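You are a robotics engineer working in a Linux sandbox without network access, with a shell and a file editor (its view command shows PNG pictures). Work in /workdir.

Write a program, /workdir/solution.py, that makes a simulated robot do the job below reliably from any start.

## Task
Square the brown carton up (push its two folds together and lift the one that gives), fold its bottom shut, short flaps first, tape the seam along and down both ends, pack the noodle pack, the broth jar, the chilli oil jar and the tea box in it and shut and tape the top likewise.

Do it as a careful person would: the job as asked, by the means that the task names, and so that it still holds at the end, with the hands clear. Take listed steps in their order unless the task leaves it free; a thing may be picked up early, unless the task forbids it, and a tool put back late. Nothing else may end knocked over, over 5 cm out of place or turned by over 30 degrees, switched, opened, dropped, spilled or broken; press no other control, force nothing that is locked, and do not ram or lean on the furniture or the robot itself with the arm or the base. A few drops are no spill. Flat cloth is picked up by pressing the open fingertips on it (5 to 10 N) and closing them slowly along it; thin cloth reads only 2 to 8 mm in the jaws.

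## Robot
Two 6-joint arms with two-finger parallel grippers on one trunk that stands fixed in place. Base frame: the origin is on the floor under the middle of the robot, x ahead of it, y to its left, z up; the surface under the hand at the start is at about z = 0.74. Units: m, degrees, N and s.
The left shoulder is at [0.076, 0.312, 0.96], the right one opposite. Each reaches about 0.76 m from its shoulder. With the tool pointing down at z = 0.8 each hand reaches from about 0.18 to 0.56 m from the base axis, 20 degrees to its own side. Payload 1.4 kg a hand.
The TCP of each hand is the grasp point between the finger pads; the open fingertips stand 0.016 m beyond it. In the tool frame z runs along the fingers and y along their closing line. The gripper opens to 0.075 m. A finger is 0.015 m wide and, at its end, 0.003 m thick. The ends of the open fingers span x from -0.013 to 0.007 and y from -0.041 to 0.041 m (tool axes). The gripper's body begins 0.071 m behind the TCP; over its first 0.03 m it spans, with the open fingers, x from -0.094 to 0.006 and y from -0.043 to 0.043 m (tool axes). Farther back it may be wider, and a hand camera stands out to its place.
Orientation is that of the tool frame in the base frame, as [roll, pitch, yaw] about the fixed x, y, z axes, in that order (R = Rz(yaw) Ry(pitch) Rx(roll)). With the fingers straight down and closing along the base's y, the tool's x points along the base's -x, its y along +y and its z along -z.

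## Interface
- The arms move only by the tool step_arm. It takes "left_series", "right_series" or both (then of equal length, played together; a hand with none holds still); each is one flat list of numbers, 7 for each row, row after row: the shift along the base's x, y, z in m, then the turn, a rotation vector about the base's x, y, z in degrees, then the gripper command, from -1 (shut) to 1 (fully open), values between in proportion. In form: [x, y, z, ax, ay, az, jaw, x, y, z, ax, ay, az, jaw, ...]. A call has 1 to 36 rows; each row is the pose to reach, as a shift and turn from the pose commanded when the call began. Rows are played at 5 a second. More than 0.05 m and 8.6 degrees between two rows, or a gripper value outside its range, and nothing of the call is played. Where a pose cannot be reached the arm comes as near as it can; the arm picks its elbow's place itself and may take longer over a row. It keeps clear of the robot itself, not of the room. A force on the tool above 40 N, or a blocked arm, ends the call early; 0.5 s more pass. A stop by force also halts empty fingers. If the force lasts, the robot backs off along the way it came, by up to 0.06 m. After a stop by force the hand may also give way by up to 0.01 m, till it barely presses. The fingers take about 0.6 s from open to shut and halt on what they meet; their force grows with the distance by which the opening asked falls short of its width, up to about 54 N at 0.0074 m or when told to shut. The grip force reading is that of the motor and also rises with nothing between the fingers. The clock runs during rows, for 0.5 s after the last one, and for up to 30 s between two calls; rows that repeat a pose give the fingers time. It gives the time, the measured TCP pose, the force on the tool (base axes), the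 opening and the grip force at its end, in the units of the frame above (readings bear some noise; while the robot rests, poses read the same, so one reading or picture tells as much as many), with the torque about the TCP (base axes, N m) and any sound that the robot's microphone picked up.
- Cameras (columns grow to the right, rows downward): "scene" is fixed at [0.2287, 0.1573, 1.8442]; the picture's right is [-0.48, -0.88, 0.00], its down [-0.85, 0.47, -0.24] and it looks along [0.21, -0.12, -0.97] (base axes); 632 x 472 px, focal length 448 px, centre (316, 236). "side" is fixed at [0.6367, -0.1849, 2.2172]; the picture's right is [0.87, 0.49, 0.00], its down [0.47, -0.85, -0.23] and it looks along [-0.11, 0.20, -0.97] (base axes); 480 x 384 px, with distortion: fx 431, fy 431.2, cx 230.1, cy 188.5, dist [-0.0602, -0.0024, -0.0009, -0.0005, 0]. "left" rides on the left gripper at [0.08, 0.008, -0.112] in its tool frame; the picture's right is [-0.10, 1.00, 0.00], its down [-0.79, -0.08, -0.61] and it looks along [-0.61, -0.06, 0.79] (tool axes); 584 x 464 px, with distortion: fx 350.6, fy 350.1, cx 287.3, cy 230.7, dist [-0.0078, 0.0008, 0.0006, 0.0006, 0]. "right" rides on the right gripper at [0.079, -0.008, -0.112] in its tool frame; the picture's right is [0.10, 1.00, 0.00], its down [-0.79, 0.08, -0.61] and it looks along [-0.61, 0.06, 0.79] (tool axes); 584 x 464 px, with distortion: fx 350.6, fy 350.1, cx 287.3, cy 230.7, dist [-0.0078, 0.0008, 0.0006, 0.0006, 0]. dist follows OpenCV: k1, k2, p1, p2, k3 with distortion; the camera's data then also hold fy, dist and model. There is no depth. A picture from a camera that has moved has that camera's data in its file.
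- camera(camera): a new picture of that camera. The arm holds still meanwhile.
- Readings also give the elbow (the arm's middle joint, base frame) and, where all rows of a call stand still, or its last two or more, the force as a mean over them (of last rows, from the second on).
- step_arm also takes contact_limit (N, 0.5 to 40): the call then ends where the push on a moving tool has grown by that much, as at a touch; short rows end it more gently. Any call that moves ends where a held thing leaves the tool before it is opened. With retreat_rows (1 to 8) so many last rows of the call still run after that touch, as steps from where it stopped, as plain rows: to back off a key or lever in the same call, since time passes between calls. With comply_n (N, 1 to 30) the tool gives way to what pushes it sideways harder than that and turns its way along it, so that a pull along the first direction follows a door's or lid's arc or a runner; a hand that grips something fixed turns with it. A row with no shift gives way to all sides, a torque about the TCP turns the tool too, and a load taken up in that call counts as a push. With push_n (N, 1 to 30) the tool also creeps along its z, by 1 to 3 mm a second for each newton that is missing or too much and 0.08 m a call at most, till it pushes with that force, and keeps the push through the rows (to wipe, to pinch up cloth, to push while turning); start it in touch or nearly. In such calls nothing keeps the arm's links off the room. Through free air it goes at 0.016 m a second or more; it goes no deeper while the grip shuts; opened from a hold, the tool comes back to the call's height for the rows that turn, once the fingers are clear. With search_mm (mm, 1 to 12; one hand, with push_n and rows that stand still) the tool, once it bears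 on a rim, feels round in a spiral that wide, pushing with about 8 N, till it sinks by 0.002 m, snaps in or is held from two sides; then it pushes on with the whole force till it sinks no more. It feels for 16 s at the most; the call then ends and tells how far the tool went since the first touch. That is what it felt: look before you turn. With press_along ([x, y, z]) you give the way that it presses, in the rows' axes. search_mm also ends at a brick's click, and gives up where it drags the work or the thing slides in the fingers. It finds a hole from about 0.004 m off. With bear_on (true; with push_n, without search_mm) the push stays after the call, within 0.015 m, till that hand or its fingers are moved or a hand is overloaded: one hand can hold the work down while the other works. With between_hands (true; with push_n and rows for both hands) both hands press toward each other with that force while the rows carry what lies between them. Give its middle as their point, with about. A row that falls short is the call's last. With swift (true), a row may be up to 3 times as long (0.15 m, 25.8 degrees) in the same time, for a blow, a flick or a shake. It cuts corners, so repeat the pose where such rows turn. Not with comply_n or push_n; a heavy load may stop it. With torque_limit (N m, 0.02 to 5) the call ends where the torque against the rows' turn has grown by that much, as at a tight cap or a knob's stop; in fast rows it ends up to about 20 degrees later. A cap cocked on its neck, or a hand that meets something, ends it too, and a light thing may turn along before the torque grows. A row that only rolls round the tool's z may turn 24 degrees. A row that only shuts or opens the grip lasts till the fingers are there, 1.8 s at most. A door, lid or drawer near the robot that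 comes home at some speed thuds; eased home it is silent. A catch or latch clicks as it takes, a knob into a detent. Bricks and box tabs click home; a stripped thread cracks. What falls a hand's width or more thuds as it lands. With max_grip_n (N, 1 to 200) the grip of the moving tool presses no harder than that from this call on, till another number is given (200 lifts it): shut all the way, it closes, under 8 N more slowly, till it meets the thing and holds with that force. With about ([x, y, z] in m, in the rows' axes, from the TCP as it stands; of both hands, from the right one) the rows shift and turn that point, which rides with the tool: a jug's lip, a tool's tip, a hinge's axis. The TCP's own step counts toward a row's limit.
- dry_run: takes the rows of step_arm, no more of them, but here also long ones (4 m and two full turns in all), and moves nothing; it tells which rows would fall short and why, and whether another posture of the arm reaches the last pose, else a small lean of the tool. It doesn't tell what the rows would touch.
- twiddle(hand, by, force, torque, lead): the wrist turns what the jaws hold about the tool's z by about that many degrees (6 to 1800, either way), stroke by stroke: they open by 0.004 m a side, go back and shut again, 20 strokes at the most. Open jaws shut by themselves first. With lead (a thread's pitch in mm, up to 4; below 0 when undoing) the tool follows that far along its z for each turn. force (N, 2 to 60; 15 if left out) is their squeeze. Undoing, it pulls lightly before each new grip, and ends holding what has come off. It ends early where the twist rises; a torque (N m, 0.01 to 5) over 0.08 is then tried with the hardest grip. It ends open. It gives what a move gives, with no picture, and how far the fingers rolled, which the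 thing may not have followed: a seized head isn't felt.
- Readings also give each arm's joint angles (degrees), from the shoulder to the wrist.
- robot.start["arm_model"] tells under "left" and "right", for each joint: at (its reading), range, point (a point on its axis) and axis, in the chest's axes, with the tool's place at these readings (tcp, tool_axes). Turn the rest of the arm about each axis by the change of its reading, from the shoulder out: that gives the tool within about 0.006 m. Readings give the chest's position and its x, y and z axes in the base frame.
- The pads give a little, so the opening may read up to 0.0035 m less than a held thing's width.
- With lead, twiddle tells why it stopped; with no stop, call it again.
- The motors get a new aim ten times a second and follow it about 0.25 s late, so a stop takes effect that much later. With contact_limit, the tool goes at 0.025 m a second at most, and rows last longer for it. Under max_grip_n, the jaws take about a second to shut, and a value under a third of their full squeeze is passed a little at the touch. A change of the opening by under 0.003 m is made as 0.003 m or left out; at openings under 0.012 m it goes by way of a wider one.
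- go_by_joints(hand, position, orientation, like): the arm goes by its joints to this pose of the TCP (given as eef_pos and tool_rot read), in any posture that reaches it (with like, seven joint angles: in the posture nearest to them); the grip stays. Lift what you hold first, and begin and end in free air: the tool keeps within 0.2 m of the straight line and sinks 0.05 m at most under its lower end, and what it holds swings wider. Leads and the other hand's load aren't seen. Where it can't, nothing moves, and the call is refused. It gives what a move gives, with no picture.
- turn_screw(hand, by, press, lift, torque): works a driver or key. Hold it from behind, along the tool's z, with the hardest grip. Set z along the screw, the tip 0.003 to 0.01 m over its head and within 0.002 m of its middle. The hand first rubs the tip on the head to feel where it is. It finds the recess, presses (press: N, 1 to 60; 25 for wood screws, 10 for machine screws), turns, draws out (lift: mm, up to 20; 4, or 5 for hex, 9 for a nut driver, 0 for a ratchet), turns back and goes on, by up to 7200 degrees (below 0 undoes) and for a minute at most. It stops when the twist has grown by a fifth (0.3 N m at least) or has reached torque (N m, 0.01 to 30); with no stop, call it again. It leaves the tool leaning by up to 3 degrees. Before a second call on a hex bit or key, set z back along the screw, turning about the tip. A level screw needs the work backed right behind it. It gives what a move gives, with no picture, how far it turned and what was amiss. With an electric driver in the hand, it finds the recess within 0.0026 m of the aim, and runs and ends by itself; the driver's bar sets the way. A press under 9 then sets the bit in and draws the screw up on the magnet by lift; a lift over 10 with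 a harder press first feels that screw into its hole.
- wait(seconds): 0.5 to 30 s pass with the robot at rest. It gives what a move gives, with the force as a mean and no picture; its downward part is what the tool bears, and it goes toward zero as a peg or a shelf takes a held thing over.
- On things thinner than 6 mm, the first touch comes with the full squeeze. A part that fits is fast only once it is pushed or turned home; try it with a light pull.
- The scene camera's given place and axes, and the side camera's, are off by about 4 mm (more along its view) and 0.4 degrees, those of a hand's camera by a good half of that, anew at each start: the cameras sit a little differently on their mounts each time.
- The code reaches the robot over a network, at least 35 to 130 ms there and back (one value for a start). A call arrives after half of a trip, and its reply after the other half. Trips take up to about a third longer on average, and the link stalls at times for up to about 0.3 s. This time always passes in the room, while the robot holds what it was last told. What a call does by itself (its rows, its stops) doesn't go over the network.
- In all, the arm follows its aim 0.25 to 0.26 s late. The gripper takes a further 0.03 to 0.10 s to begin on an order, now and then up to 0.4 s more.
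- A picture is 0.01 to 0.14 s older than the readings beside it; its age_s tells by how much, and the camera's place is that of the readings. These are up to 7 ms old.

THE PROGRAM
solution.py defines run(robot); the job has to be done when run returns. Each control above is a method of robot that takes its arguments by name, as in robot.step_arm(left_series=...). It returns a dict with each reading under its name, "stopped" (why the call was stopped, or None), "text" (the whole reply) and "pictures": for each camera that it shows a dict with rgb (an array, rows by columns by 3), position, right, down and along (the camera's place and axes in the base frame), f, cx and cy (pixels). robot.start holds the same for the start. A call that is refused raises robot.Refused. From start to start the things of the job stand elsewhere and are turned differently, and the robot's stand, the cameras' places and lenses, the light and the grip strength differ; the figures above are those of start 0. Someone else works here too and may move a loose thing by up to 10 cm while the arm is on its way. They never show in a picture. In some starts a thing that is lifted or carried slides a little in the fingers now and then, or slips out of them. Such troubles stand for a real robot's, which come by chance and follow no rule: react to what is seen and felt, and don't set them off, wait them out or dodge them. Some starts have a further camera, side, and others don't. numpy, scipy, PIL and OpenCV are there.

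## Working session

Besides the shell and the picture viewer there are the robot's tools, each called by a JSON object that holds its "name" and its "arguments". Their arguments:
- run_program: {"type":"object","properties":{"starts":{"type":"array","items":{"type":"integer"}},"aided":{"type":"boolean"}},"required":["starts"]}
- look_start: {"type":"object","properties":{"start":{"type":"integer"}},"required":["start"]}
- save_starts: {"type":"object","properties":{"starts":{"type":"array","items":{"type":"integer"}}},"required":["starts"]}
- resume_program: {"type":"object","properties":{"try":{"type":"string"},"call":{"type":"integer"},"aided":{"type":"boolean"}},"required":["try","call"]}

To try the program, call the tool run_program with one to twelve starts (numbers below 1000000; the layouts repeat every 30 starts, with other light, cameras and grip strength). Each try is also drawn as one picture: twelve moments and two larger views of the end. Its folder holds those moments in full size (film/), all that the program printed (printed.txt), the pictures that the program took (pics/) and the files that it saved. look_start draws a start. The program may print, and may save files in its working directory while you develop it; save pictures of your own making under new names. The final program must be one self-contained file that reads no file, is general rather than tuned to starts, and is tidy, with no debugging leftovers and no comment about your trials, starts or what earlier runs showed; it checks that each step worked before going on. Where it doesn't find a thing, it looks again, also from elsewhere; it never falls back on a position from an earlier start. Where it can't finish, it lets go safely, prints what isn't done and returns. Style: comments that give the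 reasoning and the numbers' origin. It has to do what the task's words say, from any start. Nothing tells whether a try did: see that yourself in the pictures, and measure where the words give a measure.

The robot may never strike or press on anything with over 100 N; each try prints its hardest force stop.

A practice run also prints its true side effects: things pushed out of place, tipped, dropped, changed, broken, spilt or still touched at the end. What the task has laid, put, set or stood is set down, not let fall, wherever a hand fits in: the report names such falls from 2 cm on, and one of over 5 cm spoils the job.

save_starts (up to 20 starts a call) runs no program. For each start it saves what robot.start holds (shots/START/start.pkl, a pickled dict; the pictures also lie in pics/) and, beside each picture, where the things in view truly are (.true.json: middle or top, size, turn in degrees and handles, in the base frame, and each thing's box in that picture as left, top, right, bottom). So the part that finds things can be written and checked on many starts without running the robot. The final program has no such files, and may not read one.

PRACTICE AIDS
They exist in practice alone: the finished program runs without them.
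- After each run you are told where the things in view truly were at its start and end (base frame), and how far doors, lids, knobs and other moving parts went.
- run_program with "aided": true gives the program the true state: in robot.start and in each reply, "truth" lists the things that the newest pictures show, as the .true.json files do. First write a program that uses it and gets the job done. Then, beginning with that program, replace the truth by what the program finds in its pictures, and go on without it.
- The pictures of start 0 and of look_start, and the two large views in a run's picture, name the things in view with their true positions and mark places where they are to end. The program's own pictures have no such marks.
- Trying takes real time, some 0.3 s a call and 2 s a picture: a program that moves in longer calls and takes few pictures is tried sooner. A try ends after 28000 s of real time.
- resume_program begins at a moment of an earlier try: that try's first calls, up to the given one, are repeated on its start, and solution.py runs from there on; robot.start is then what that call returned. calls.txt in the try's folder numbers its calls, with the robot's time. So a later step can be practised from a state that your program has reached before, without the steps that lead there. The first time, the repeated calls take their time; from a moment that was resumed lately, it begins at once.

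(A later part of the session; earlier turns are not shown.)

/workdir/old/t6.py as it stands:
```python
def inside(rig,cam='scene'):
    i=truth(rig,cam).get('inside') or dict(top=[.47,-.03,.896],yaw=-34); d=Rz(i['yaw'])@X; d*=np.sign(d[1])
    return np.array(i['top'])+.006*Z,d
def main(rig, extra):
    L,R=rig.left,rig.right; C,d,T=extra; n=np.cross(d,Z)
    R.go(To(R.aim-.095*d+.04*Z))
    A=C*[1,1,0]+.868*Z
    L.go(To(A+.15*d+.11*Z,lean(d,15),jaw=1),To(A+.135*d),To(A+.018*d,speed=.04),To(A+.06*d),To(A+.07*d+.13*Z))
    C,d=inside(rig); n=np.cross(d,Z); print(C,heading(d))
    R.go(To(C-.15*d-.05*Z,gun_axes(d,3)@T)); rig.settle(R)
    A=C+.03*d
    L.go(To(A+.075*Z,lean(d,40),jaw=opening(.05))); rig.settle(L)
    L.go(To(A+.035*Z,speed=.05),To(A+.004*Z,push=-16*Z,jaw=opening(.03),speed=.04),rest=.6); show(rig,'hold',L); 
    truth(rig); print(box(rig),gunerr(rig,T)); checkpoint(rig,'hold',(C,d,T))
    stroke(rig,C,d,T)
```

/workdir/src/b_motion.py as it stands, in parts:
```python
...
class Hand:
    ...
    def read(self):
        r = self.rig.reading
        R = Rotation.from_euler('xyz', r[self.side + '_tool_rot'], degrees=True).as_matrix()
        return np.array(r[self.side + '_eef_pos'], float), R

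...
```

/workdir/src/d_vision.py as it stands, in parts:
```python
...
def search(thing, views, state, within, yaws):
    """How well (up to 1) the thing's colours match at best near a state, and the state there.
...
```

```bash
cd /workdir && cat src/e_plan.py src/k_pack.py src/l_job.py src/z_run.py; cat dev/ed.py; cat exp/all.py exp/f.py
```

```text
# ---------------------------------------------------------------- keeping clear


class Solid:
    """A convex obstacle."""

    def __init__(self, corners):
        self.planes = np.unique(np.round(ConvexHull(corners).equations, 6), axis=0)
        self.low, self.high = corners.min(0), corners.max(0)

    def gap(self, points, radii):
        return float((self.heights(points).max(1) - radii).min())

    def heights(self, points):
        return points @ self.planes[:, :3].T + self.planes[:, 3]

    def hides(self, points, eye):
        """For each point, whether the line from it to an eye passes through the solid."""
        here, there = self.heights(points), self.heights(eye)
        cuts = here / (here - there + 1e-12)
        return np.where(here > there, cuts, 0).max(-1).clip(0) < np.where(here < there, cuts, 1).min(-1)


# The robot's own stand, pole and shoulders, which it refuses to come near.
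STAND = [Solid(part) for part in (block((-0.3, 0.17), (-0.45, 0.45), (0.6, 0.865)), drum(-0.04, 0, (0.8, 2), 0.09),
                                  drum(0.06, 0.3, (0.8, 1.02), 0.13), drum(0.06, -0.3, (0.8, 1.02), 0.13))]
HAND_DOTS = {}


def body(hand, q, width):
    """Balls that cover the arm from the elbow on, the hand, and what it holds."""
    step = int(round(width / 0.005))
    if step not in HAND_DOTS:
        HAND_DOTS[step] = dots(gripper(step * 0.005), 0.02)
    points = HAND_DOTS[step]
    if hand.held:
        points = np.vstack([points, placed([hand.held.dots], *hand.held.grip)[0]])
    p, R = hand.pose(q)
    centres, radii = limbs(hand.side, q + hand.error[:6])
    return np.vstack([centres[6:], p + points @ R.T]), np.r_[radii[6:], np.zeros(len(points))]


class Room:
    """What one arm has to keep clear of."""

    # From things and from the other arm; and from the table enough to pass over a packet or a
    # jar, in case someone has moved one.
    MARGIN = vec(0.02, 0.05, 0.085)

    def __init__(self, hand, parts, other, sides, back):
        # Beyond the things stands the leaflet, leaning back, and there may be walls at the sides.
        bounds = [np.vstack([block((back, 1.5), (-1, 1), (TABLE,)), block((back + 0.12, 1.5), (-1, 1), (1.04,))]),
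                  block((-1, 2), (-2, sides[0] + 0.015), (0, 2)), block((-1, 2), (sides[1] - 0.015, 2), (0, 2))]
        self.hand, self.solids = hand, STAND + [Solid(p) for p in bounds + parts]
        self.margin = np.r_[np.full(len(self.solids), self.MARGIN[0]), self.MARGIN[1],
                            0.03 if hand.held else self.MARGIN[2]]                  # a load goes low
        self.other = None if other is None else body(other, other.q, other.width)

    def all_gaps(self, q, width):
        """Clearances from each solid, from the other arm and from the table, up to 0.1 m."""
        points, radii = body(self.hand, q, width)
        low, high = points.min(0) - 0.1, points.max(0) + 0.1
        things = [s.gap(points, radii) if (s.low < high).all() and (s.high > low).all() else 0.1 for s in self.solids]
        arm = 0.1
        if self.other and abs(np.median(self.other[0][:, 1]) - np.median(points[:, 1])) < 0.6:
            arm = (cdist(points[::2], self.other[0][::2]) - radii[::2, None] - self.other[1][::2]).min()
        return np.minimum(np.r_[things, arm, (points[:, 2] - radii).min() - TABLE], 0.1)

    def gaps(self, q, width):
        """Clearances from the nearest solid, from the other arm and from the table."""
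        gaps = self.all_gaps(q, width)
        return np.r_[gaps[:-2].min(), gaps[-2:]]

    def route(self, start, goal, width):
        """The shortest clear route by way of poses near the straight one, else by scattered ones, or None."""
        hand, ends = self.hand, [(q, self.all_gaps(q, width)) for q in (start, goal)]

        @functools.cache
        def clear(a, b, care):
            """Whether a swing keeps a share of the margins; near the ends, as much as these have."""
            steps = np.linspace(a, b, int(stride(vec(*a), vec(*b)) / 0.025) + 2)[:0:-1]
            for q in (q for first in range(4) for q in steps[first::4]):
                need = np.minimum.reduce([care * self.margin] + [gaps + 0.1 * care * stride(q, end) for end, gaps in ends])
                if (self.all_gaps(q, width) < need - 0.004).any():
                    return False
            return True

        def ways_out(q):
            p, R = hand.pose(q)
            side = hand.sign * Y
            shifts = [0.06 * Z, 0.13 * Z, 0.22 * Z, -0.07 * R[:, 2], 0.1 * (Z - R[:, 2]), 0.08 * (Z + side),
                      0.08 * (Z - side), 0.1 * Z - 0.18 * side, 0.08 * (Z - X), 0.16 * Z + 0.1 * (side - X)]
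            found = [hand.solve(p + shift, R) for shift in shifts]
            # Where the tool cannot keep its direction, the shoulder alone lifts it.
            found += [q - vec(0, 15, 0, 0, 0, 0), q - vec(0, 25, 10, 0, 0, 0)]
            return [[]] + [[w] for w in found if slack(w) > 3 and w[2] > BENT - 6]

        def shortest(middles, care):
            routes = [[start] + a + b + c + [goal] for a, b, c in itertools.product(outs, middles, ins)]
            routes.sort(key=lambda r: sum(stride(a, b) + 0.03 for a, b in zip(r, r[1:])))
            return next((r[1:] for r in routes if all(clear(tuple(a), tuple(b), care) for a, b in zip(r, r[1:]))), None)

        def scattered():
            tried = (start + goal) / 2 + np.random.default_rng(0).normal(size=(600, 6)) * (20 + abs(goal - start) / 4)
            return [[q] for q in tried if slack(q) > 3 and q[2] > BENT and (self.all_gaps(q, width) > self.margin).all()][:60]
        outs, near, ins = ways_out(start), ways_out((start + goal) / 2) + [[resting(hand)]], ways_out(goal)
        return shortest(near, 1) or shortest(near, 0.5) or shortest(scattered(), 0.5)


def stride(a, b):
    """About how far the hand goes between two sets of joint angles (each with its lever in m)."""
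    return norm(np.radians(b - a) * vec(0.4, 0.4, 0.35, 0.25, 0.18, 0.12))


def resting(hand):
    """Joint angles with the hand raised and aside, out of the cameras' way."""
    return ik(hand.side, vec(0.3, 0.39 * hand.sign, 1.03), Rz(20 * hand.sign) @ Ry(-10) @ DOWN)


def viewpoints(room, target, distances, count, rng):
    """Joint angles, clear of everything, from which the hand's camera sees a point from above."""
    hand, found = room.hand, []
    # The fingers leave the view free from 4 to 37 degrees off their own direction.
    sight = tool(vec(-sind(22), 0, cosd(22)), X)
    for _ in range(60 * count):
        ray = unit(np.r_[rng.normal(size=2) * 0.6, -1])
        R = tool(ray, rng.normal(size=3)) @ sight.T
        q = hand.solve(target - rng.uniform(*distances) * ray - R @ vec(0.08, 0, -0.112), R)
        if ray[2] < -0.6 and slack(q) > 8 and (room.gaps(q, hand.width) >= Room.MARGIN + 0.01).all():
            found.append(q)
            if len(found) == count:
                break
    return found




# ---------------------------------------------------------------- packing

# Each thing's place along and across the seam (m), its heading from the seam's, and by how many
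# degrees the hand leans it toward the robot. The hands then pass walls and neighbours by 6 mm.
SLOTS = {'noodle pack': (0.016, 0.033, 180, 19), 'broth jar': (-0.077, 0, 0, 0),
         'chilli oil jar': (-0.021, -0.037, -90, 0), 'tea box': (0.039, -0.032, -90, 0)}
FLOOR = TABLE + 0.01                # two layers of card that lie loosely


def slot(carton, thing, leant=True):
    """A thing's pose in the carton; leant, it stands on its near lower edge."""
    along, across = seam(carton)
    s, l, yaw, lean = SLOTS[thing.name]
    R = Rz(heading(along) + yaw)
    edge = -thing.size[1] / 2 * across - thing.size[2] / 2 * Z
    tip = turn(-lean * leant * along)
    return level(carton.centre + s * along + l * across, FLOOR + thing.size[2] / 2) + edge - tip @ edge, tip @ R


def lower_in(scene, hand, thing):
    """Set what the hand holds into its slot; False, and out again, if it meets something on the way."""
    carton, hand.point = scene.carton, TCP
    over = (HINGE[0] + FLAP + 0.025 + carton.centre[2] - FLOOR) * Z
    p, R = compose(slot(carton, thing), inverse(thing.grip))
    scene.reach({hand: (p + over, R)})
    before = carton.centre
    with contextlib.suppress(Lost):
        scene.locate(carton)
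    note('moved', 1000*(carton.centre-before), cstate())
    if norm(carton.centre - before) > 0.015:
        return False
    p, R = compose(slot(carton, thing), inverse(thing.grip))
    # In steps of 3 cm, a hand that lands on an edge presses with 12 N at the most.
    for k in np.linspace(1, 0.05, 7):
        hand.go(To(p + k * over, R, speed=0.06))
        if not hand.holds:
            raise Slipped
        note(thing.name, np.round(1000*(hand.at-hand.aim)), hand.width, cstate().split('shear')[-1], itemerr(hand))
        if hand.at[2] - hand.aim[2] > 0.012:
            hand.go(To(p + over, speed=0.08))
            return False
        if k > 0.8:
            scene.rig.settle(hand)
    release(scene, hand, slot(carton, thing), thing.size[1] + 0.009)
    note('released', np.round(1000*(hand.at-p)), hand.width, cstate().split('shear')[-1])
    hand.go(To(p - 0.025 * R[:, 2] * vec(0, 0, 1) - 0.012 * R[:, 2] * vec(1, 1, 0), speed=0.04), To(p + over - 0.02 * Z, speed=0.08))
    return True


def in_slot(scene, thing):
    """Whether something other than the carton's floor shows where a thing should stand."""
    span = np.linspace(-0.3, 0.3, 5)
    points = placed([block(span, span, (0.5,)) * thing.size], *slot(scene.carton, thing, False))[0]
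    names = scene.sight(points[:, None], 0.4)[1]
    note('in slot', thing.name, np.mean(names == NAMES.index('card')))
    return np.mean(names == NAMES.index('card')) < 0.75


def pack(scene):
    for thing in scene.goods:
        hand = hand_for(scene, thing)
        if thing not in scene.known:
            continue

        def step():
            if hand.held and norm(level(scene.carton.centre - FOLD_AT)) > 0.04:
                put_aside(scene, hand, vec(0.32, 0.4 * hand.sign))          # both hands have to fetch the carton
            if not hand.held:
                bring(scene, FOLD_AT, 90, 1 if thing is scene.goods[0] else 1.6)    # part full, it is best left alone
                scene.rest()
                area = [Solid(block((0.2, 0.5), (-0.2, 0.2), (0.6, 0.9)))]
                if not take(scene, hand, thing, packing_grasps(thing), vec(0.32, 0.3 * hand.sign), area):
                    return False
            watch(scene)
            if norm(level(scene.carton.centre - FOLD_AT)) > 0.04 or not lower_in(scene, hand, thing):
                return False
            scene.known.remove(thing)
            scene.rest(hand)
            if not in_slot(scene, thing):
                raise Lost(f'the {thing.name} is not in the carton')
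            return True
        retrying(scene, hand, thing, step)
        checkpoint(thing.name[:3])
    note(packed())


# ---------------------------------------------------------------- the job

STEPS = [('find the things', Scene.survey),
         ('make room', clear_away),
         ('square the carton up', square_up),
         ('stand it up', stand_up),
         ('fold the short bottom flaps', fold_shorts),
         ('fold the long bottom flaps', fold_longs),
         ('tape the bottom', tape),
         ('turn the carton over', turn_over),
         ('pack the goods', pack),
         ('fold the short top flaps', fold_shorts),
         ('fold the long top flaps', fold_longs),
         ('tape the top', tape),
         ('put the tape gun back', put_back)]


def let_go(scene):
    """Take the pressure off, set down what is held, and raise the hands clear of everything."""
    failures = (Stuck, scene.rig.robot.Refused)
    for hand in scene.hands:
        with contextlib.suppress(*failures):
            if hand.push.any():
                back_off(scene, {hand: 0.04 * Z})
    for hand in scene.hands:
        with contextlib.suppress(*failures):
            if hand.held and hand.holds:
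                put_aside(scene, hand, vec(0.4, 0.45 * hand.sign), hand.held.taken[:1])
            forget_load(hand)
            scene.rest(hand, jaw=1)


def run(robot):
    scene = Scene(robot)
    for k, (name, step) in enumerate(STEPS):
        try:
            step(scene)
        except (Stuck, robot.Refused) as reason:
            print(f'Stopped, because {reason}. Not done:', '; '.join(name for name, _ in STEPS[k:]))
            break
    let_go(scene)
def sub(f,a,b):
    f='/workdir/src/'+f if '/' not in f else f
    s=open(f).read(); assert s.count(a)==1,(f,a,s.count(a)); open(f,'w').write(s.replace(a,b))
def cut(f,a,b,new):
    f='/workdir/src/'+f if '/' not in f else f
    s=open(f).read(); i=s.index(a); j=s.index(b,i+1) if b else len(s); open(f,'w').write(s[:i]+new+s[j:])

CK=['survey','clear','square','stood','shorts','longs','taped','upright','packed','tshorts','tlongs','ttaped','back']
def main(sc, extra):
    first=FIRST if 'FIRST' in globals() else extra or 0
    if not sc.gun.taken and getattr(sc.gun,'home',None): sc.gun.taken=[sc.gun.home]
    if not sc.gun.taken and first>6: sc.gun.taken=[sc.gun.pose()]
    o=[]
    try:
        for k in range(first, min(len(STEPS), globals().get('LAST',99)+1)):
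            STEP[0]=k; STEPS[k][1](sc); STEP[0]=k+1; checkpoint(CK[k]); o.append(f'{CK[k]}:{sc.rig.robot.n}')
            if k<2: note(errors())
    finally: print(' '.join(o), f't={sc.rig.robot.clock:.0f} cpu={time.process_time():.0f}')
    let_go(sc)
FIRST=8; LAST=8
```

```bash
cd /workdir && for d in runs/090_start15[0-7] runs/090_start16[01]; do echo == $d; grep -n -B3 -A0 "cut" $d/notes.txt | head -0; grep -E "^ *[0-9]* *-?[0-9]+,-?[0-9]+,-?[0-9]+ F" $d/notes.txt | awk '{printf "%s | ", $0; if (0) print ""}' | head -c 0; python3 - "$d" <<'E'
import sys,re
L=open(sys.argv[1]+'/notes.txt').read().split('\n')
out=[]
for l in L:
    m=re.search(r'(-?\d+),(-?\d+),(-?\d+) F(-?[\d.]+),(-?[\d.]+)((?: R)*)( SNAP)?',l)
    if m: out.append(f'{m[1]},{m[3]}'+('S' if m[7] else ''))
    if 'taped' in l and ('True' in l or 'False' in l): print(' '.join(out), l[l.index('taped'):][:22]); out=[]
E
done
```

```text
== runs/090_start150
-122,-56 -121,-2 -66,20 96,16 126,-8 126,-56 125,-53 124,-52 125,-48S taped True 1.0 (259) b
-121,-36 -120,-9 -61,19 97,15 126,-8 126,-41S 125,-36S taped True 1.0 (620) u
== runs/090_start151
-122,-57 -120,-10 -72,21 97,12 126,-5 126,-53 125,-46 124,-46S taped True 1.0 (323) b
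-122,-35 -120,-10 -68,17 97,10 119,7 73,10 62,12 56,14 53,14 49,15 taped True 1.0 (701) u
== runs/090_start152
-120,-57 -118,-9 -68,21 96,13 125,-7 125,-56 123,-52 117,-52S taped True 1.0 (319) b
-119,-37 -118,-6S -67,21 93,14 128,-8 128,-45S 127,-40S taped True 1.0 (646) u
== runs/090_start153
-122,-61 -121,4 -67,18 92,15 88,23S taped False 1.0 (303) 
-121,-64 -117,12 -67,17 93,15 89,20 40,15S 30,17 24,18 16,18 7,17 taped True 1.0 (353) b
-122,-38 -122,-1 -61,17 91,16 86,19S taped False 1.0 (792) 
-122,-39 -122,-2 -62,16 92,15 85,19S taped False 1.0 (838) 
-123,-35 -123,-2 -61,15 92,16 85,19S taped False 1.0 (881) 
-122,-34 -122,-2 -63,16 91,16 84,18S taped False 1.0 (926) 
-122,-35 -122,-3 -64,16 92,16 86,18S taped False 1.0 (973) 
-122,-38 -122,-2 -60,16 93,16 85,19 36,15 taped False 1.0 (1019)
-123,-34 -122,-2 -60,15 92,15 85,18S taped False 1.0 (1065)
== runs/090_start154
-125,-57 -124,4 -72,21 94,17 122,-5 123,-54 121,-49 119,-48S taped True 1.0 (288) b
-123,-35S -122,-10 -66,19 96,16 122,-4 122,-38 121,-35S taped True 1.0 (714) u
== runs/090_start155
-122,-55 -121,-9 -62,19 97,16 124,-6 125,-57 123,-51 122,-51S taped True 1.0 (272) b
-122,-33 -120,-7 -58,18 98,15 126,-8 127,-42S 124,-36S taped True 1.0 (636) u
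== runs/090_start156
-121,-56 -120,-6 -64,20 92,18 123,-7 124,-57 121,-51 120,-52 122,-45S taped True 1.0 (364) b
-122,-35 -121,-9 -60,17 94,17 121,-8 121,-41S 120,-36S taped True 1.0 (723) u
== runs/090_start157
-122,-54 -121,-7 -62,19 99,17 125,-7 126,-54 125,-50 124,-51 126,-49S taped True 1.0 (278) b
-122,-37 -122,-9 -58,16 98,15 122,-4 123,-38 122,-35S taped True 1.0 (632) u
== runs/090_start160
-122,-55 -121,-6 -65,23 96,17 127,-7 128,-56 125,-50 124,-50S taped True 1.0 (269) b
-123,-34 -122,-9 -61,20 96,16 125,-7 125,-40S 124,-35S taped True 1.0 (636) u
== runs/090_start161
-117,-56 -115,-6 -65,23 97,14 130,-9 131,-58 130,-50 128,-50S taped True 1.0 (293) b
-121,-35 -120,-9 -63,21 97,13 125,-5 126,-42 124,-35S taped True 1.0 (651) u
```

```bash
cd /workdir && cat src/b_motion.py
```

```text
# ---------------------------------------------------------------- moving


class Stuck(Exception):
    """A step cannot be done."""


class Lost(Stuck):
    """A thing is not where, or not as, it should be."""


class Slipped(Stuck):
    """A hand has lost what it held."""


class Hand:
    """One arm: where it is meant to be, and what is commanded to get it there.

    Joint angles are kept as the robot reads them, places as they truly are. The command leads
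    the wanted angles by the friction's lag and by the bend that the wanted push needs, so a path
    is given as places and forces of a working point of the tool.
    """

    def __init__(self, rig, side):
        self.rig, self.side, self.sign = rig, side, SIDE[side]
        self.error = np.zeros(len(ARM_SPREAD))
        self.jaw = opening(self.width)
        self.point = TIP
        self.load = (0.0, TCP)      # the weight held, and where in the tool's axes it hangs
        self.held = None
        self.adopt()

    def adopt(self):
        """Take the measured pose as the commanded one, as the robot does after a stop."""
        self.cmd, self.q = self.read, self.measured
        self.lead, self.sag, self.push = np.zeros(6), np.zeros(6), np.zeros(3)

    def droop(self, q):
        """Degrees by which the load bends the joints."""
        return np.degrees(self.load[0] * jacobian(self.side, q, self.load[1])[2] / SPRING)

    def pose(self, q):
        return true_pose(self.side, q, self.error, self.load)

    def solve(self, p, R):
        """Read joint angles that truly bring the TCP to a pose, or None."""
        back = turn(-self.error[9:12])
        base = mount(self.side)
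        q = ik(self.side, base + back @ (p - base - self.error[6:9] / 1000), back @ R)
        return None if q is None else q - joint_error(self.side, q - self.error[:6], self.error, self.load)

    @property
    def read(self):
        r = self.rig.reading
        R = Rotation.from_euler('xyz', r[self.side + '_tool_rot'], degrees=True).as_matrix()
        return np.array(r[self.side + '_eef_pos'], float), R

    @property
    def measured(self):
        """Joint angles from the pose's reading, which is finer than their own."""
        q = ik(self.side, *self.read)
        return np.delete(self.rig.reading[self.side + '_joint angles'], 2) if q is None else q

    @property
    def tcp(self):
        return self.pose(self.measured)

    @property
    def at(self):
        """Measured place of the working point."""
        p, R = self.tcp
        return p + R @ self.point

    @property
    def aim(self):
        """Wanted place of the working point."""
        p, R = self.pose(self.q)
        return p + R @ self.point

    @property
    def R(self):
        return self.pose(self.q)[1]

    @property
    def width(self):
        return self.rig.reading[self.side + '_width']

    @property
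    def holds(self):
        """Whether the jaws, told to shut, are kept apart by something."""
        return self.width > 0.012

    @property
    def give(self):
        """How far the working point gives way to a force, as a matrix in m/N."""
        J = jacobian(self.side, self.measured, self.point)
        return J / SPRING @ J.T

    @property
    def force(self):
        """What the working point pushes with, from how far it lags behind its command."""
        q = self.measured
        bend = np.radians(ik(self.side, *self.cmd) - q - self.lead - self.droop(q))
        return np.linalg.solve(self.give, jacobian(self.side, q, self.point) @ bend)

    def joints(self, p, R):
        """Joint angles that bring the working point to p; at the edge of reach the tool leans."""
        q = self.solve(p - R @ self.point, R)
        if q is not None and (LIMITS[0] <= q).all() and (q <= LIMITS[1]).all() and q[2] > BENT:
            return q

        def miss(q):
            there, axes = self.pose(q)
            return np.r_[5000 * (there + axes @ self.point - p), turn_of(axes @ R.T), max(0, BENT - q[2]) / 2]
        first = np.clip(self.q if q is None else q, LIMITS[0] + 0.1, LIMITS[1] - 0.1)
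        fit = least_squares(miss, first, bounds=LIMITS, xtol=1e-5)
        if norm(fit.fun) > 40:
            raise Stuck(f'the {self.side} arm does not reach {np.round(p, 3)}')
        return fit.x

    def path(self, *stops):
        """A function of time giving (joints, push, jaw) along the stops, and its duration."""
        legs, q, p, R, push, jaw = [], self.q, self.aim, self.R, self.push, self.jaw
        for s in stops:
            if s.q is None:
                p1, R1 = p if s.p is None else s.p, R if s.R is None else s.R
                swing = None
            else:
                p1, R1 = self.pose(s.q)
                p1 = p1 + R1 @ self.point
                swing = (self.joints(p, R) if q is None else q, s.q)
            push1 = push if s.push is None else np.asarray(s.push, float)
            jaw = jaw if s.jaw is None else s.jaw
            rv = turn_of(R1 @ R.T)
            time = s.time or max(0.2, norm(p1 - p) / s.speed, norm(rv) / s.spin,
                                 norm(push1 - push) / 15)
            legs.append((time, p, p1, R, rv, push, push1, jaw, swing))
            q, p, R, push = s.q, p1, R1, push1

        def sample(t):
            for leg in legs:
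                if t <= leg[0] + 1e-6 or leg is legs[-1]:
                    break
                t -= leg[0]
            time, p0, p1, R0, rv, f0, f1, jaw, swing = leg
            k = min(1.0, t / time)
            if swing:
                q = swing[0] + k * (swing[1] - swing[0])
            else:
                q = self.joints(p0 + k * (p1 - p0), turn(k * rv) @ R0)
            return q, f0 + k * (f1 - f0), jaw
        return sample, sum(leg[0] for leg in legs)

    def command(self, q, push, lead, sag):
        J = jacobian(self.side, q, self.point)
        bend = J.T @ push / SPRING
        # With the tool 0.1 m behind its command at a light push, the robot takes the arm for blocked.
        most = max(0.088, 0.006 * norm(push))
        bend = np.degrees(bend) * most / max(most, norm(J @ bend))
        q = np.clip(q + bend + lead + sag, RANGE[:, 0] + 0.7, RANGE[:, 1] - 0.7)
        return fk(self.side, q)

    def rows(self, samples):
        """States (joints, push, jaw, lead, sag, commanded pose) for the samples of a path."""
        out, last, lead = [], self.q, self.lead
        missing = self.sag - self.droop(self.q)         # a new load is taken up over a few rows
        for q, push, jaw in samples:
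            lead = np.clip(lead + 4 * (q - last), -np.maximum(STICK, -lead), np.maximum(STICK, lead))
            missing = missing * max(0.0, 1 - 3 / (abs(missing).sum() + 1e-9))
            sag = self.droop(q) + missing
            out.append((q, push, jaw, lead, sag, self.command(q, push, lead, sag)))
            last = q
        return out

    def bridge(self, row):
        """Rows that lead from where a stop has left the arm to a row of its path."""
        self.cmd = p, R = self.read
        shift, twist = row[-1][0] - p, turn_of(row[-1][1] @ R.T)
        return [(*row[:-1], (p + k * shift, turn(k * twist) @ R)) for k in np.linspace(0, 1, 7)[1:-1]]

    def go(self, *stops, **how):
        return self.rig.go({self: stops}, **how)


class To:
    """A stop on a path: a pose, or joint angles to swing to; what is left out stays as it was."""

    def __init__(self, p=None, R=None, push=None, jaw=None, speed=0.15, spin=35, time=None, q=None):
        self.p, self.R, self.push, self.jaw, self.q = p, R, push, jaw, q
        self.speed, self.spin, self.time = speed, spin, time


def opening(width):
    """The jaw command for an opening in m."""
    return float(np.clip(width / 0.0375 - 1, -1, 1))


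class Rig:
    """The robot with its two hands."""

    def __init__(self, robot):
        self.robot, self.reading = robot, robot.start
        self.hands = self.left, self.right = Hand(self, 'left'), Hand(self, 'right')
        self.heard = ''             # the replies to the last path, which name its sounds

    def go(self, paths, rest=0.2, **options):
        """Play the hands' paths together; False if the robot stopped them."""
        plans = {h: h.path(*stops) for h, stops in paths.items()}
        duration = max(t for _, t in plans.values())
        count = int(np.ceil(duration * 5 - 1e-6))
        for _ in range(8):
            times = duration * np.arange(1, count + 1) / count
            rows = {h: h.rows([f(t) for t in times]) for h, (f, _) in plans.items()}
            excess = max(self.longest_step(h, r) for h, r in rows.items())
            if excess <= 1:
                break
            count = int(np.ceil(count * min(excess * 1.05, 2)))
        else:
            raise Stuck('a path is too abrupt for the arm')
        still = int(round(rest * 5))
        return self.play({h: r + r[-1:] * still for h, r in rows.items()}, **options)

    @staticmethod
    def longest_step(hand, rows):
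        """The longest step between rows, as a share of what the robot takes (0.05 m, 8.6 degrees)."""
        poses = [hand.cmd] + [r[-1] for r in rows]
        return max(max(norm(b[0] - a[0]) / 0.048, norm(turn_of(b[1] @ a[1].T)) / 8.2)
                   for a, b in zip(poses, poses[1:]))

    def play(self, rows, **options):
        self.heard = ''
        while all(rows.values()):
            # A call's turns count from its start, so it must not turn by half a circle or more.
            count = min(36, *map(len, rows.values()))
            while any(norm(turn_of(row[-1][1] @ h.cmd[1].T)) > 150 for h, r in rows.items() for row in r[:count]):
                count -= 1
            series = {}
            for h, r in rows.items():
                p0, R0 = h.cmd
                series[h.side + '_series'] = [float(x) for _, _, jaw, _, _, (p, R) in r[:count]
                                              for x in (*(p - p0), *turn_of(R @ R0.T), jaw)]
                h.q, h.push, h.jaw, h.lead, h.sag, h.cmd = r[count - 1]
            self.reading = self.robot.step_arm(**series, **options)
            self.heard += self.reading['text']
            stop = self.reading['stopped'] or ''
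            if stop:
                # At a stop the robot gives up the commands of both arms, also of one that stood still.
                length = max(map(len, rows.values()))
                rows = {h: rows.get(h, [(h.q, h.push, h.jaw, h.lead, h.sag, h.cmd)] * length) for h in self.hands}
            if any(f'({h.side} hand): the held thing left' in stop and not h.held for h in rows):
                # The robot takes card that was between open fingers for a load: go on from there.
                count = min(count, int(re.search(r'row (\d+)', stop)[1])) - 1
                rows = {h: r[:count] + h.bridge(r[count]) + r[count:] for h, r in rows.items()}
            elif stop or 'out of reach' in self.reading['text']:
                for h in rows:
                    h.adopt() if stop else self.retake(h)
                if 'held thing left' in stop:
                    self.wait(0.6)          # till the jaws have shut on what is left
                return False
            rows = {h: r[count:] for h, r in rows.items()}
        return True

    def retake(self, hand):
        """After a row fell short the commanded pose is not known, so the measured one is ordered."""
        hand.adopt()
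        with contextlib.suppress(self.robot.Refused):
            self.reading = self.robot.go_by_joints(
                hand=hand.side, position=list(self.reading[hand.side + '_eef_pos']),
                orientation=list(self.reading[hand.side + '_tool_rot']), like=list(self.reading[hand.side + '_joint angles']))

    def settle(self, *hands, within=0.002, tries=3):
        """In free air: nudge each joint that friction left short until the point is in place."""
        for _ in range(tries):
            rows = {}
            for h in hands:
                if norm(h.at - h.aim) > within:
                    miss = h.q - h.measured
                    same_way = miss * h.lead > 0
                    lead = np.where(same_way, h.lead + miss, np.sign(miss) * STICK * 0.9)
                    lead = np.clip(np.where(abs(miss) > 0.12, lead, h.lead), -3, 3)
                    rows[h] = [(h.q, h.push, h.jaw, now, h.sag, h.command(h.q, h.push, now, h.sag))
                               for now in ((h.lead + lead) / 2, lead, lead)]
            if not rows or not self.play(rows):
                return

    def insist(self):
        """Both hands slide something: they push on sideways until their points are in place."""
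        for _ in range(3):
            misses = np.array([level(h.aim - h.at) for h in self.hands])
            # How far apart they are is up to the thing.
            between = unit(level(self.left.at - self.right.at))
            misses -= np.outer((0.5, -0.5), (misses[0] - misses[1]) @ between * between)
            if np.linalg.norm(misses, axis=1).max() < 0.005:
                return
            # Sideways the arms give by 7 mm a newton.
            self.go({h: [To(push=h.push + miss / 0.007, time=0.4)] for h, miss in zip(self.hands, misses)}, rest=0.4)

    def wait(self, seconds):
        self.reading = self.robot.wait(seconds=seconds)
```

```bash
cd /workdir && grep -n "^class Fit" -A95 src/d_vision.py; grep -n "HALF\b" src/c_shapes.py | head -3; grep -n "def tape_gun" -A32 src/c_shapes.py
```

```text
312:class Fit:
313-    """A thing's state fitted to the edges in some views, and how far to trust it."""
314-
315-    def __init__(self, thing, views, state, spread, sag=0.003, reaches=(0.016, 0.008, 0.004, 0.003)):
316-        free, eyes, views = np.flatnonzero(spread), [v.eye for v in views], [copy.copy(v) for v in views]
317-        # What calibration leaves shifts a whole picture: 2 pixels on a hand, half of one if fixed.
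318-        # A hand may also be lower than it seems, which from a low angle looks like a greater distance.
319-        drift = np.array([(2, 2, sag) if v.camera.hand else (0.5, 0.5, 0) for v in views])
320-        x = np.zeros(len(free) + drift.size)
321-
322-        def changed(x):
323-            new = state.copy()
324-            new[free] += x[:len(free)] * spread[free]
325-            return new
326-
327-        def drifts(x):
328-            return x[len(free):].reshape(-1, 3) * drift
329-
330-        def misses(x):
331-            corners = np.vstack(thing.parts(changed(x)))
332-            return np.concatenate([v.misses(m, corners, (eye - d[2] * Z, v.axes)) + m[0][:, 3:5] @ d[:2]
333-                                   for v, eye, m, d in zip(views, eyes, matches, drifts(x))]) / noise
334-        for reach in reaches:
335-            for v, eye, d in zip(views, eyes, drifts(x)):
336-                v.eye = eye - d[2] * Z
337-            matches = [v.match(thing, changed(x), reach) for v in views]
338-            noise = np.concatenate([np.full(len(m[0]), max(0.7, reach * v.scale(thing.pose(state)[0]) / 5))
339-                                    for v, m in zip(views, matches)])
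340-            x, covariance = robust_fit([(misses, np.arange(len(x)))], x)
341-        self.state, self.matches, self.sag = changed(x), matches, drifts(x)[0, 2]
342-        self.doubt = np.zeros(len(state))
343-        self.doubt[free] = np.sqrt(np.diag(covariance))[:len(free)] * spread[free]
344-        self.count = int((abs(misses(x)) < 2).sum())
345-        self.support = self.count / max(1, sum(m[2] for m in matches))
346-        self.seen = max(v.outline(thing, self.state)[2] for v in views)
347-
348-    @property
349-    def good(self):
350-        """Half of the outline in view lies on edges, and that fixes the place to a few mm."""
351-        return self.support > 0.5 and self.count >= 15 and self.doubt[:2].max() < 4 and self.doubt[2] < 6
352-
353-
354-def calibrate(carton, views):
355-    """Fit the arms' and cameras' errors so that all views agree on the flat carton.
356-
357-    Gives the share of the outline that fits in each view.
358-    """
359-    cameras = list({v.camera.name: v.camera for v in views}.values())
360-    # The unknowns: the carton's pose, the cameras' errors, and for each view the joints' play.
361-    spreads = [vec(20, 20, 3)] + [c.spread for c in cameras]
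362-    spreads += [vec(1, 1, 1, 0.2, 0.2, 0.2) * (1 if v.camera.hand else 0.01) for v in views]
363-    slots = np.split(np.arange(sum(map(len, spreads))), np.cumsum([len(s) for s in spreads])[:-1])
364-    spread, first = np.concatenate(spreads), carton.state.copy()
365-
366-    def unpack(x, k):
367-        x, view = x * spread, views[k]
368-        eye, axes = view.camera.pose(view.q, x[slots[1 + cameras.index(view.camera)]])
369-        play = x[slots[1 + len(cameras) + k]]
370-        return np.r_[first[:3] + x[:3], first[3:]], (eye + play[:3] / 1000, turn(play[3:]) @ axes)
371-
372-    def block_of(k, noise):
373-        def misses(x):
374-            state, pose = unpack(x, k)
375-            corners = placed([shape], level(state / 1000), Rz(state[2]))[0]
376-            return views[k].misses(matches[k], corners, pose) / noise
377-        return misses, np.r_[slots[0], slots[1 + cameras.index(views[k].camera)], slots[1 + len(cameras) + k]]
378-    shape = np.vstack(carton.parts(np.r_[0, 0, 0, first[3:]]))
379-    # At first each view has the carton some cm off, so it is matched where that view sees it.
380-    matches = []
381-    for view in views:
382-        _, state = search(carton, [view], first, 0.07, first[2] + np.arange(-8, 9, 4))
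383-        matches.append(Fit(carton, [view], state, np.r_[30, 30, 5, np.zeros(9)], 0, (0.02, 0.012)).matches[0])
384-    x = np.zeros(len(spread))
385-    for noise, reach in ((30, 0), (6, 0), (2, 0.008), (1, 0.004), (0.5, 0.003), (0.5, 0.003)):
386-        x, _ = robust_fit([block_of(k, noise) for k in range(len(views))], x, 2)
387-        for k, view in enumerate(views):
388-            carton.state, (view.eye, view.axes) = unpack(x, k)
389-            if reach:
390-                matches[k] = view.match(carton, carton.state, reach)
391-    for camera, slot in zip(cameras, slots[1:]):
392-        camera.error[:] = (x * spread)[slot]
393-    return np.array([(abs(block_of(k, 1.5)[0](x)) < 1).sum() / max(1, m[2]) for k, m in enumerate(matches)])
394-
395-
175:HALF = (0.072, 0.112)               # of a long and a short wall, from the middle of the carton
162:def tape_gun():
163-    """The gun as it lies on its side plate: x toward its nose, the roller on the -y side."""
164-    shape = [(drum(0.038, 0.009, (-0.024, 0.024), 0.106), 'orange'),
165-             (drum(0.038, 0.009, (0.024, 0.026), 0.075), 'red'),
166-             (block((-0.153, -0.025), (-0.0284, -0.0064), (-0.018, 0.018)), 'red'),
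167-             (drum(0.141, -0.05, (-0.026, 0.026), 0.022), None),
168-             (block((0.07, 0.145), (-0.055, 0.0), (-0.029, 0.024)), None),
169-             (block((-0.055, 0.145), (-0.05, 0.03), (-0.029, -0.026)), None)]
170-    return Thing('tape gun', shape, (0.307, 0.125, 0.058), 360, 4.3)
171-
172-
173-LONG, SHORT, FLAP, CARD = 0.22, 0.14, 0.07, 0.004
174-HINGE = (0.0455, 0.0415)            # of a long and a short flap, from the middle of the walls
175-HALF = (0.072, 0.112)               # of a long and a short wall, from the middle of the carton
176-SHEAR, BOTTOM, TOP = 3, 4, 8        # where the carton's state has its walls' angle and its flaps
177-# The tube's axis points from its bottom to its top; lying, that is its frame's y.
178-POSTURE = {'lying': np.eye(3), 'bottom up': Rx(-90), 'upright': Rx(90)}
179-
180-
181-class Carton(Thing):
182-    """Four walls with a flap at each end, going round long, short, long, short.
183-
184-    After place and heading its state holds the angle between the walls (0 is flat, 90 square)
185-    and the flaps' angles (0 is in line with the wall, 90 shut). Its place is the tube's middle.
186-    """
187-
188-    def __init__(self):
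189-        super().__init__('carton', [], (LONG, SHORT, 0), 360, 0.8)
190-        self.colours = ['card'] * 12
191-        self.posture = 'lying'
192-        self.state = np.r_[450, 0, -90, 2, np.zeros(8)]
193-        self.spread = np.r_[40, 40, 20, np.zeros(9)]
194-
```

```bash
cd /workdir && cat dev/t6.py; cat dev/t27.py; cat dev/t28.py; ls shots | tr '\n' ' '; ls runs/086_start133 | head; head -c 900 runs/086_start133/calls.txt
```

```text
exec(open('/workdir/dev/lib.py').read())
# offline planning over the layouts
def setup(s):
    d,T=shot(s); sc=Scene(Fake(d)); V=[View(c,sc.hands).develop(d['pictures'][c.name]['rgb']) for c in sc.cameras.values()]
    i=T['brown carton inside']; u=Rz(i['yaw'])@X; sc.note(sc.carton,np.r_[1000*(np.array(i['top'])+.039*cross(Z,u)+.07*u)[:2],i['yaw'],sc.carton.state[3:]])
    for t in [sc.gun]+sc.goods:
        tr=T.get(t.name,T.get('red tape gun') if t is sc.gun else None)
        if tr: sc.note(t,np.r_[1000*np.array(tr['centre'][:2]),tr['yaw']])
        else:
            f=sc.discover(t,V)
            if f: sc.note(t,f.state)
            else: print('no',t.name); t.state=vec(600,-450,0); sc.note(t,t.state) if t is sc.gun else 0
    for h in sc.hands: h.q=resting(h)
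    return sc
if __name__=='__main__':
  for s in map(int,sys.argv[1:]):
    t0=time.time(); sc=setup(s); area=work_area(sc); o=f'{s:2d} sides {np.round(sc.sides,2)} gun {np.round(sc.gun.state)}'
    way=lambda t:any(a.gap(placed([t.dots],*t.pose())[0],0)<-.008 for a in area)
    for _ in range(6):
        things=[t for t in [sc.gun]+sorted(sc.goods,key=lambda t:t.centre[0]) if t in sc.known and way(t)]
        if not things: break
        for t in things:
            p=plan_aside(sc,t,area)
            if p: break
        else: o+=' STUCK '+str([(t.name,np.round(t.state)) for t in things]); break
        tilt=np.degrees(np.arccos(-p[1].pose[1][2,2])); t.put(p[2][0],heading(p[2][1][:,0])); o+=f' |{t.name[:2]} t{tilt:.0f} {t.state[0]:.0f},{t.state[1]:.0f}'+(f',{t.yaw:.0f}' if t is sc.gun else '')
    c=sc.carton; c.posture='upright'; c.state=np.r_[340,0,-90,90,90,90,90,90,0,0,0,0]
    for t in sc.goods:
        if t not in sc.known: continue
        h=hand_for(sc,t)
        if not plan_pick(sc,h,t,packing_grasps(t)):
            p=plan_staging(sc,h,t,packing_grasps(t),vec(.33,.27*h.sign),[Solid(block((.2,.5),(-.19,.19),(.6,.9)))])
            o+=f' /{t.name[:2]} '+(f't{np.degrees(np.arccos(-p[1].pose[1][2,2])):.0f} {1000*p[2][0][0]:.0f},{1000*p[2][0][1]:.0f}' if p else f'NOPICK {np.round(t.state)}')
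        sc.known.remove(t)
    print(o,f'{time.time()-t0:.0f}s',flush=True)
exec(open('/workdir/dev/lib.py').read())
sc=replay('090_start158',207)[0]; g=sc.gun; print(sc.sides,beyond(g))
room=sc.room(sc.right,g,back=beyond(g))
for gr in grasps(g):
    p,R=compose(g.pose(),gr.pose); qs=[sc.right.solve(x,R) for x in (p,p-.05*R[:,2],p+.03*Z)]
    if slack(qs[0])>0: print(gr.pose[0].round(3),round(np.degrees(np.arccos(-R[2,2]))),qs[0].round(),[round(slack(q)) for q in qs],[room.all_gaps(q,gr.open)[4:7].round(3) for q in qs[:2] if q is not None],ease(room,g.pose(),gr))
print([ (t.name,t.state[:3]) for t in sc.known])
area=[Solid(drum(*TAPE_AT[:2], (0.6, 0.9), 0.32))]
print(plan_staging(sc,sc.right,g,[TAPING_GRASP],vec(.36,-.36),area))
exec(open('/workdir/dev/lib.py').read())
# close looks before picks: wide against tight prior
for run in sys.argv[1:]:
    L=logof(run)
    for i,(k,name,a,e) in enumerate(L):
        if name!='camera' or a['camera'] not in('left','right') or k<50: continue
        sc,v,rgb,T=replay(run,k); h=getattr(sc,a['camera'])
        if h.held: continue
        for t in sc.known:
            if t is sc.carton: continue
            if norm(h.tcp[0]-t.centre)<.13 and h.tcp[0][2]<.87 and (t is sc.gun or norm(h.tcp[0]-t.centre)<.09):
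                v=View(v.camera,sc.hands,v.q); v.hide(sc.parts()); v.develop(rgb); v.hide(sc.parts(t))
                f=sc.follow(t,[v],t.spread); g=sc.follow(t,[v],t.spread/8); d=g.state-f.state
                if norm(d[:2])>1.2 or f.good!=g.good or abs(d[2])>1: print(run,k,t.name[:4],'wide',(f.state-t.state).round(1),f.good,f.doubt.round(1),f'{f.support:.2f} {f.count}','tight',(g.state-t.state).round(1),g.good,f'{g.support:.2f} {g.count}','true',(np.array(T[t.name if t is not sc.gun else 'red tape gun']['centre'][:2])*1000-t.state[:2]).round() if (t.name in T or t is sc.gun and 'red tape gun' in T) else '')
                else: print('.',end='')
0 1 10 11 12 13 14 15 16 17 18 19 2 20 21 22 23 24 25 26 27 28 29 3 30 31 32 33 4 5 50 55 6 60 62 7 8 80 9 90 calls.txt
film
film.png
pics
printed.txt
solution.py
1 2.9 s step_arm
2 2.9 s camera
3 3.1 s camera
4 12.7 s step_arm
5 12.7 s camera
6 15.0 s step_arm
7 15.1 s camera
8 18.9 s step_arm
9 19.0 s camera
10 26.5 s step_arm
11 31.0 s step_arm
12 31.1 s camera
13 33.1 s step_arm
14 33.2 s camera
15 37.9 s step_arm
16 40.1 s step_arm
17 40.1 s camera
18 45.3 s step_arm
19 50.1 s step_arm
20 50.1 s camera
21 52.8 s step_arm
22 52.9 s camera
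23 55.7 s step_arm
24 60.9 s step_arm
25 61.0 s camera
26 63.4 s step_arm
27 63.4 s camera
28 66.1 s step_arm
29 66.2 s camera
30 71.8 s step_arm
31 74.2 s step_arm
32 74.2 s camera
33 77.9 s step_arm
34 77.9 s camera
35 82.0 s step_arm
36 82.0 s camera
37 84.3 s step_arm
38 84.4 s camera
39 89.3 s step_arm
40 92.3 s step_arm
41 92.3 s camera
42 97.0 s step_arm
43 98.4 s step_arm
44 98.4 s camera
45 98.5 s camera
46 101.9 s camera
47 102.0 s camera
48 111.8 s step_arm
49 111.9 s camera
50 112.0 s camera
51 11
```

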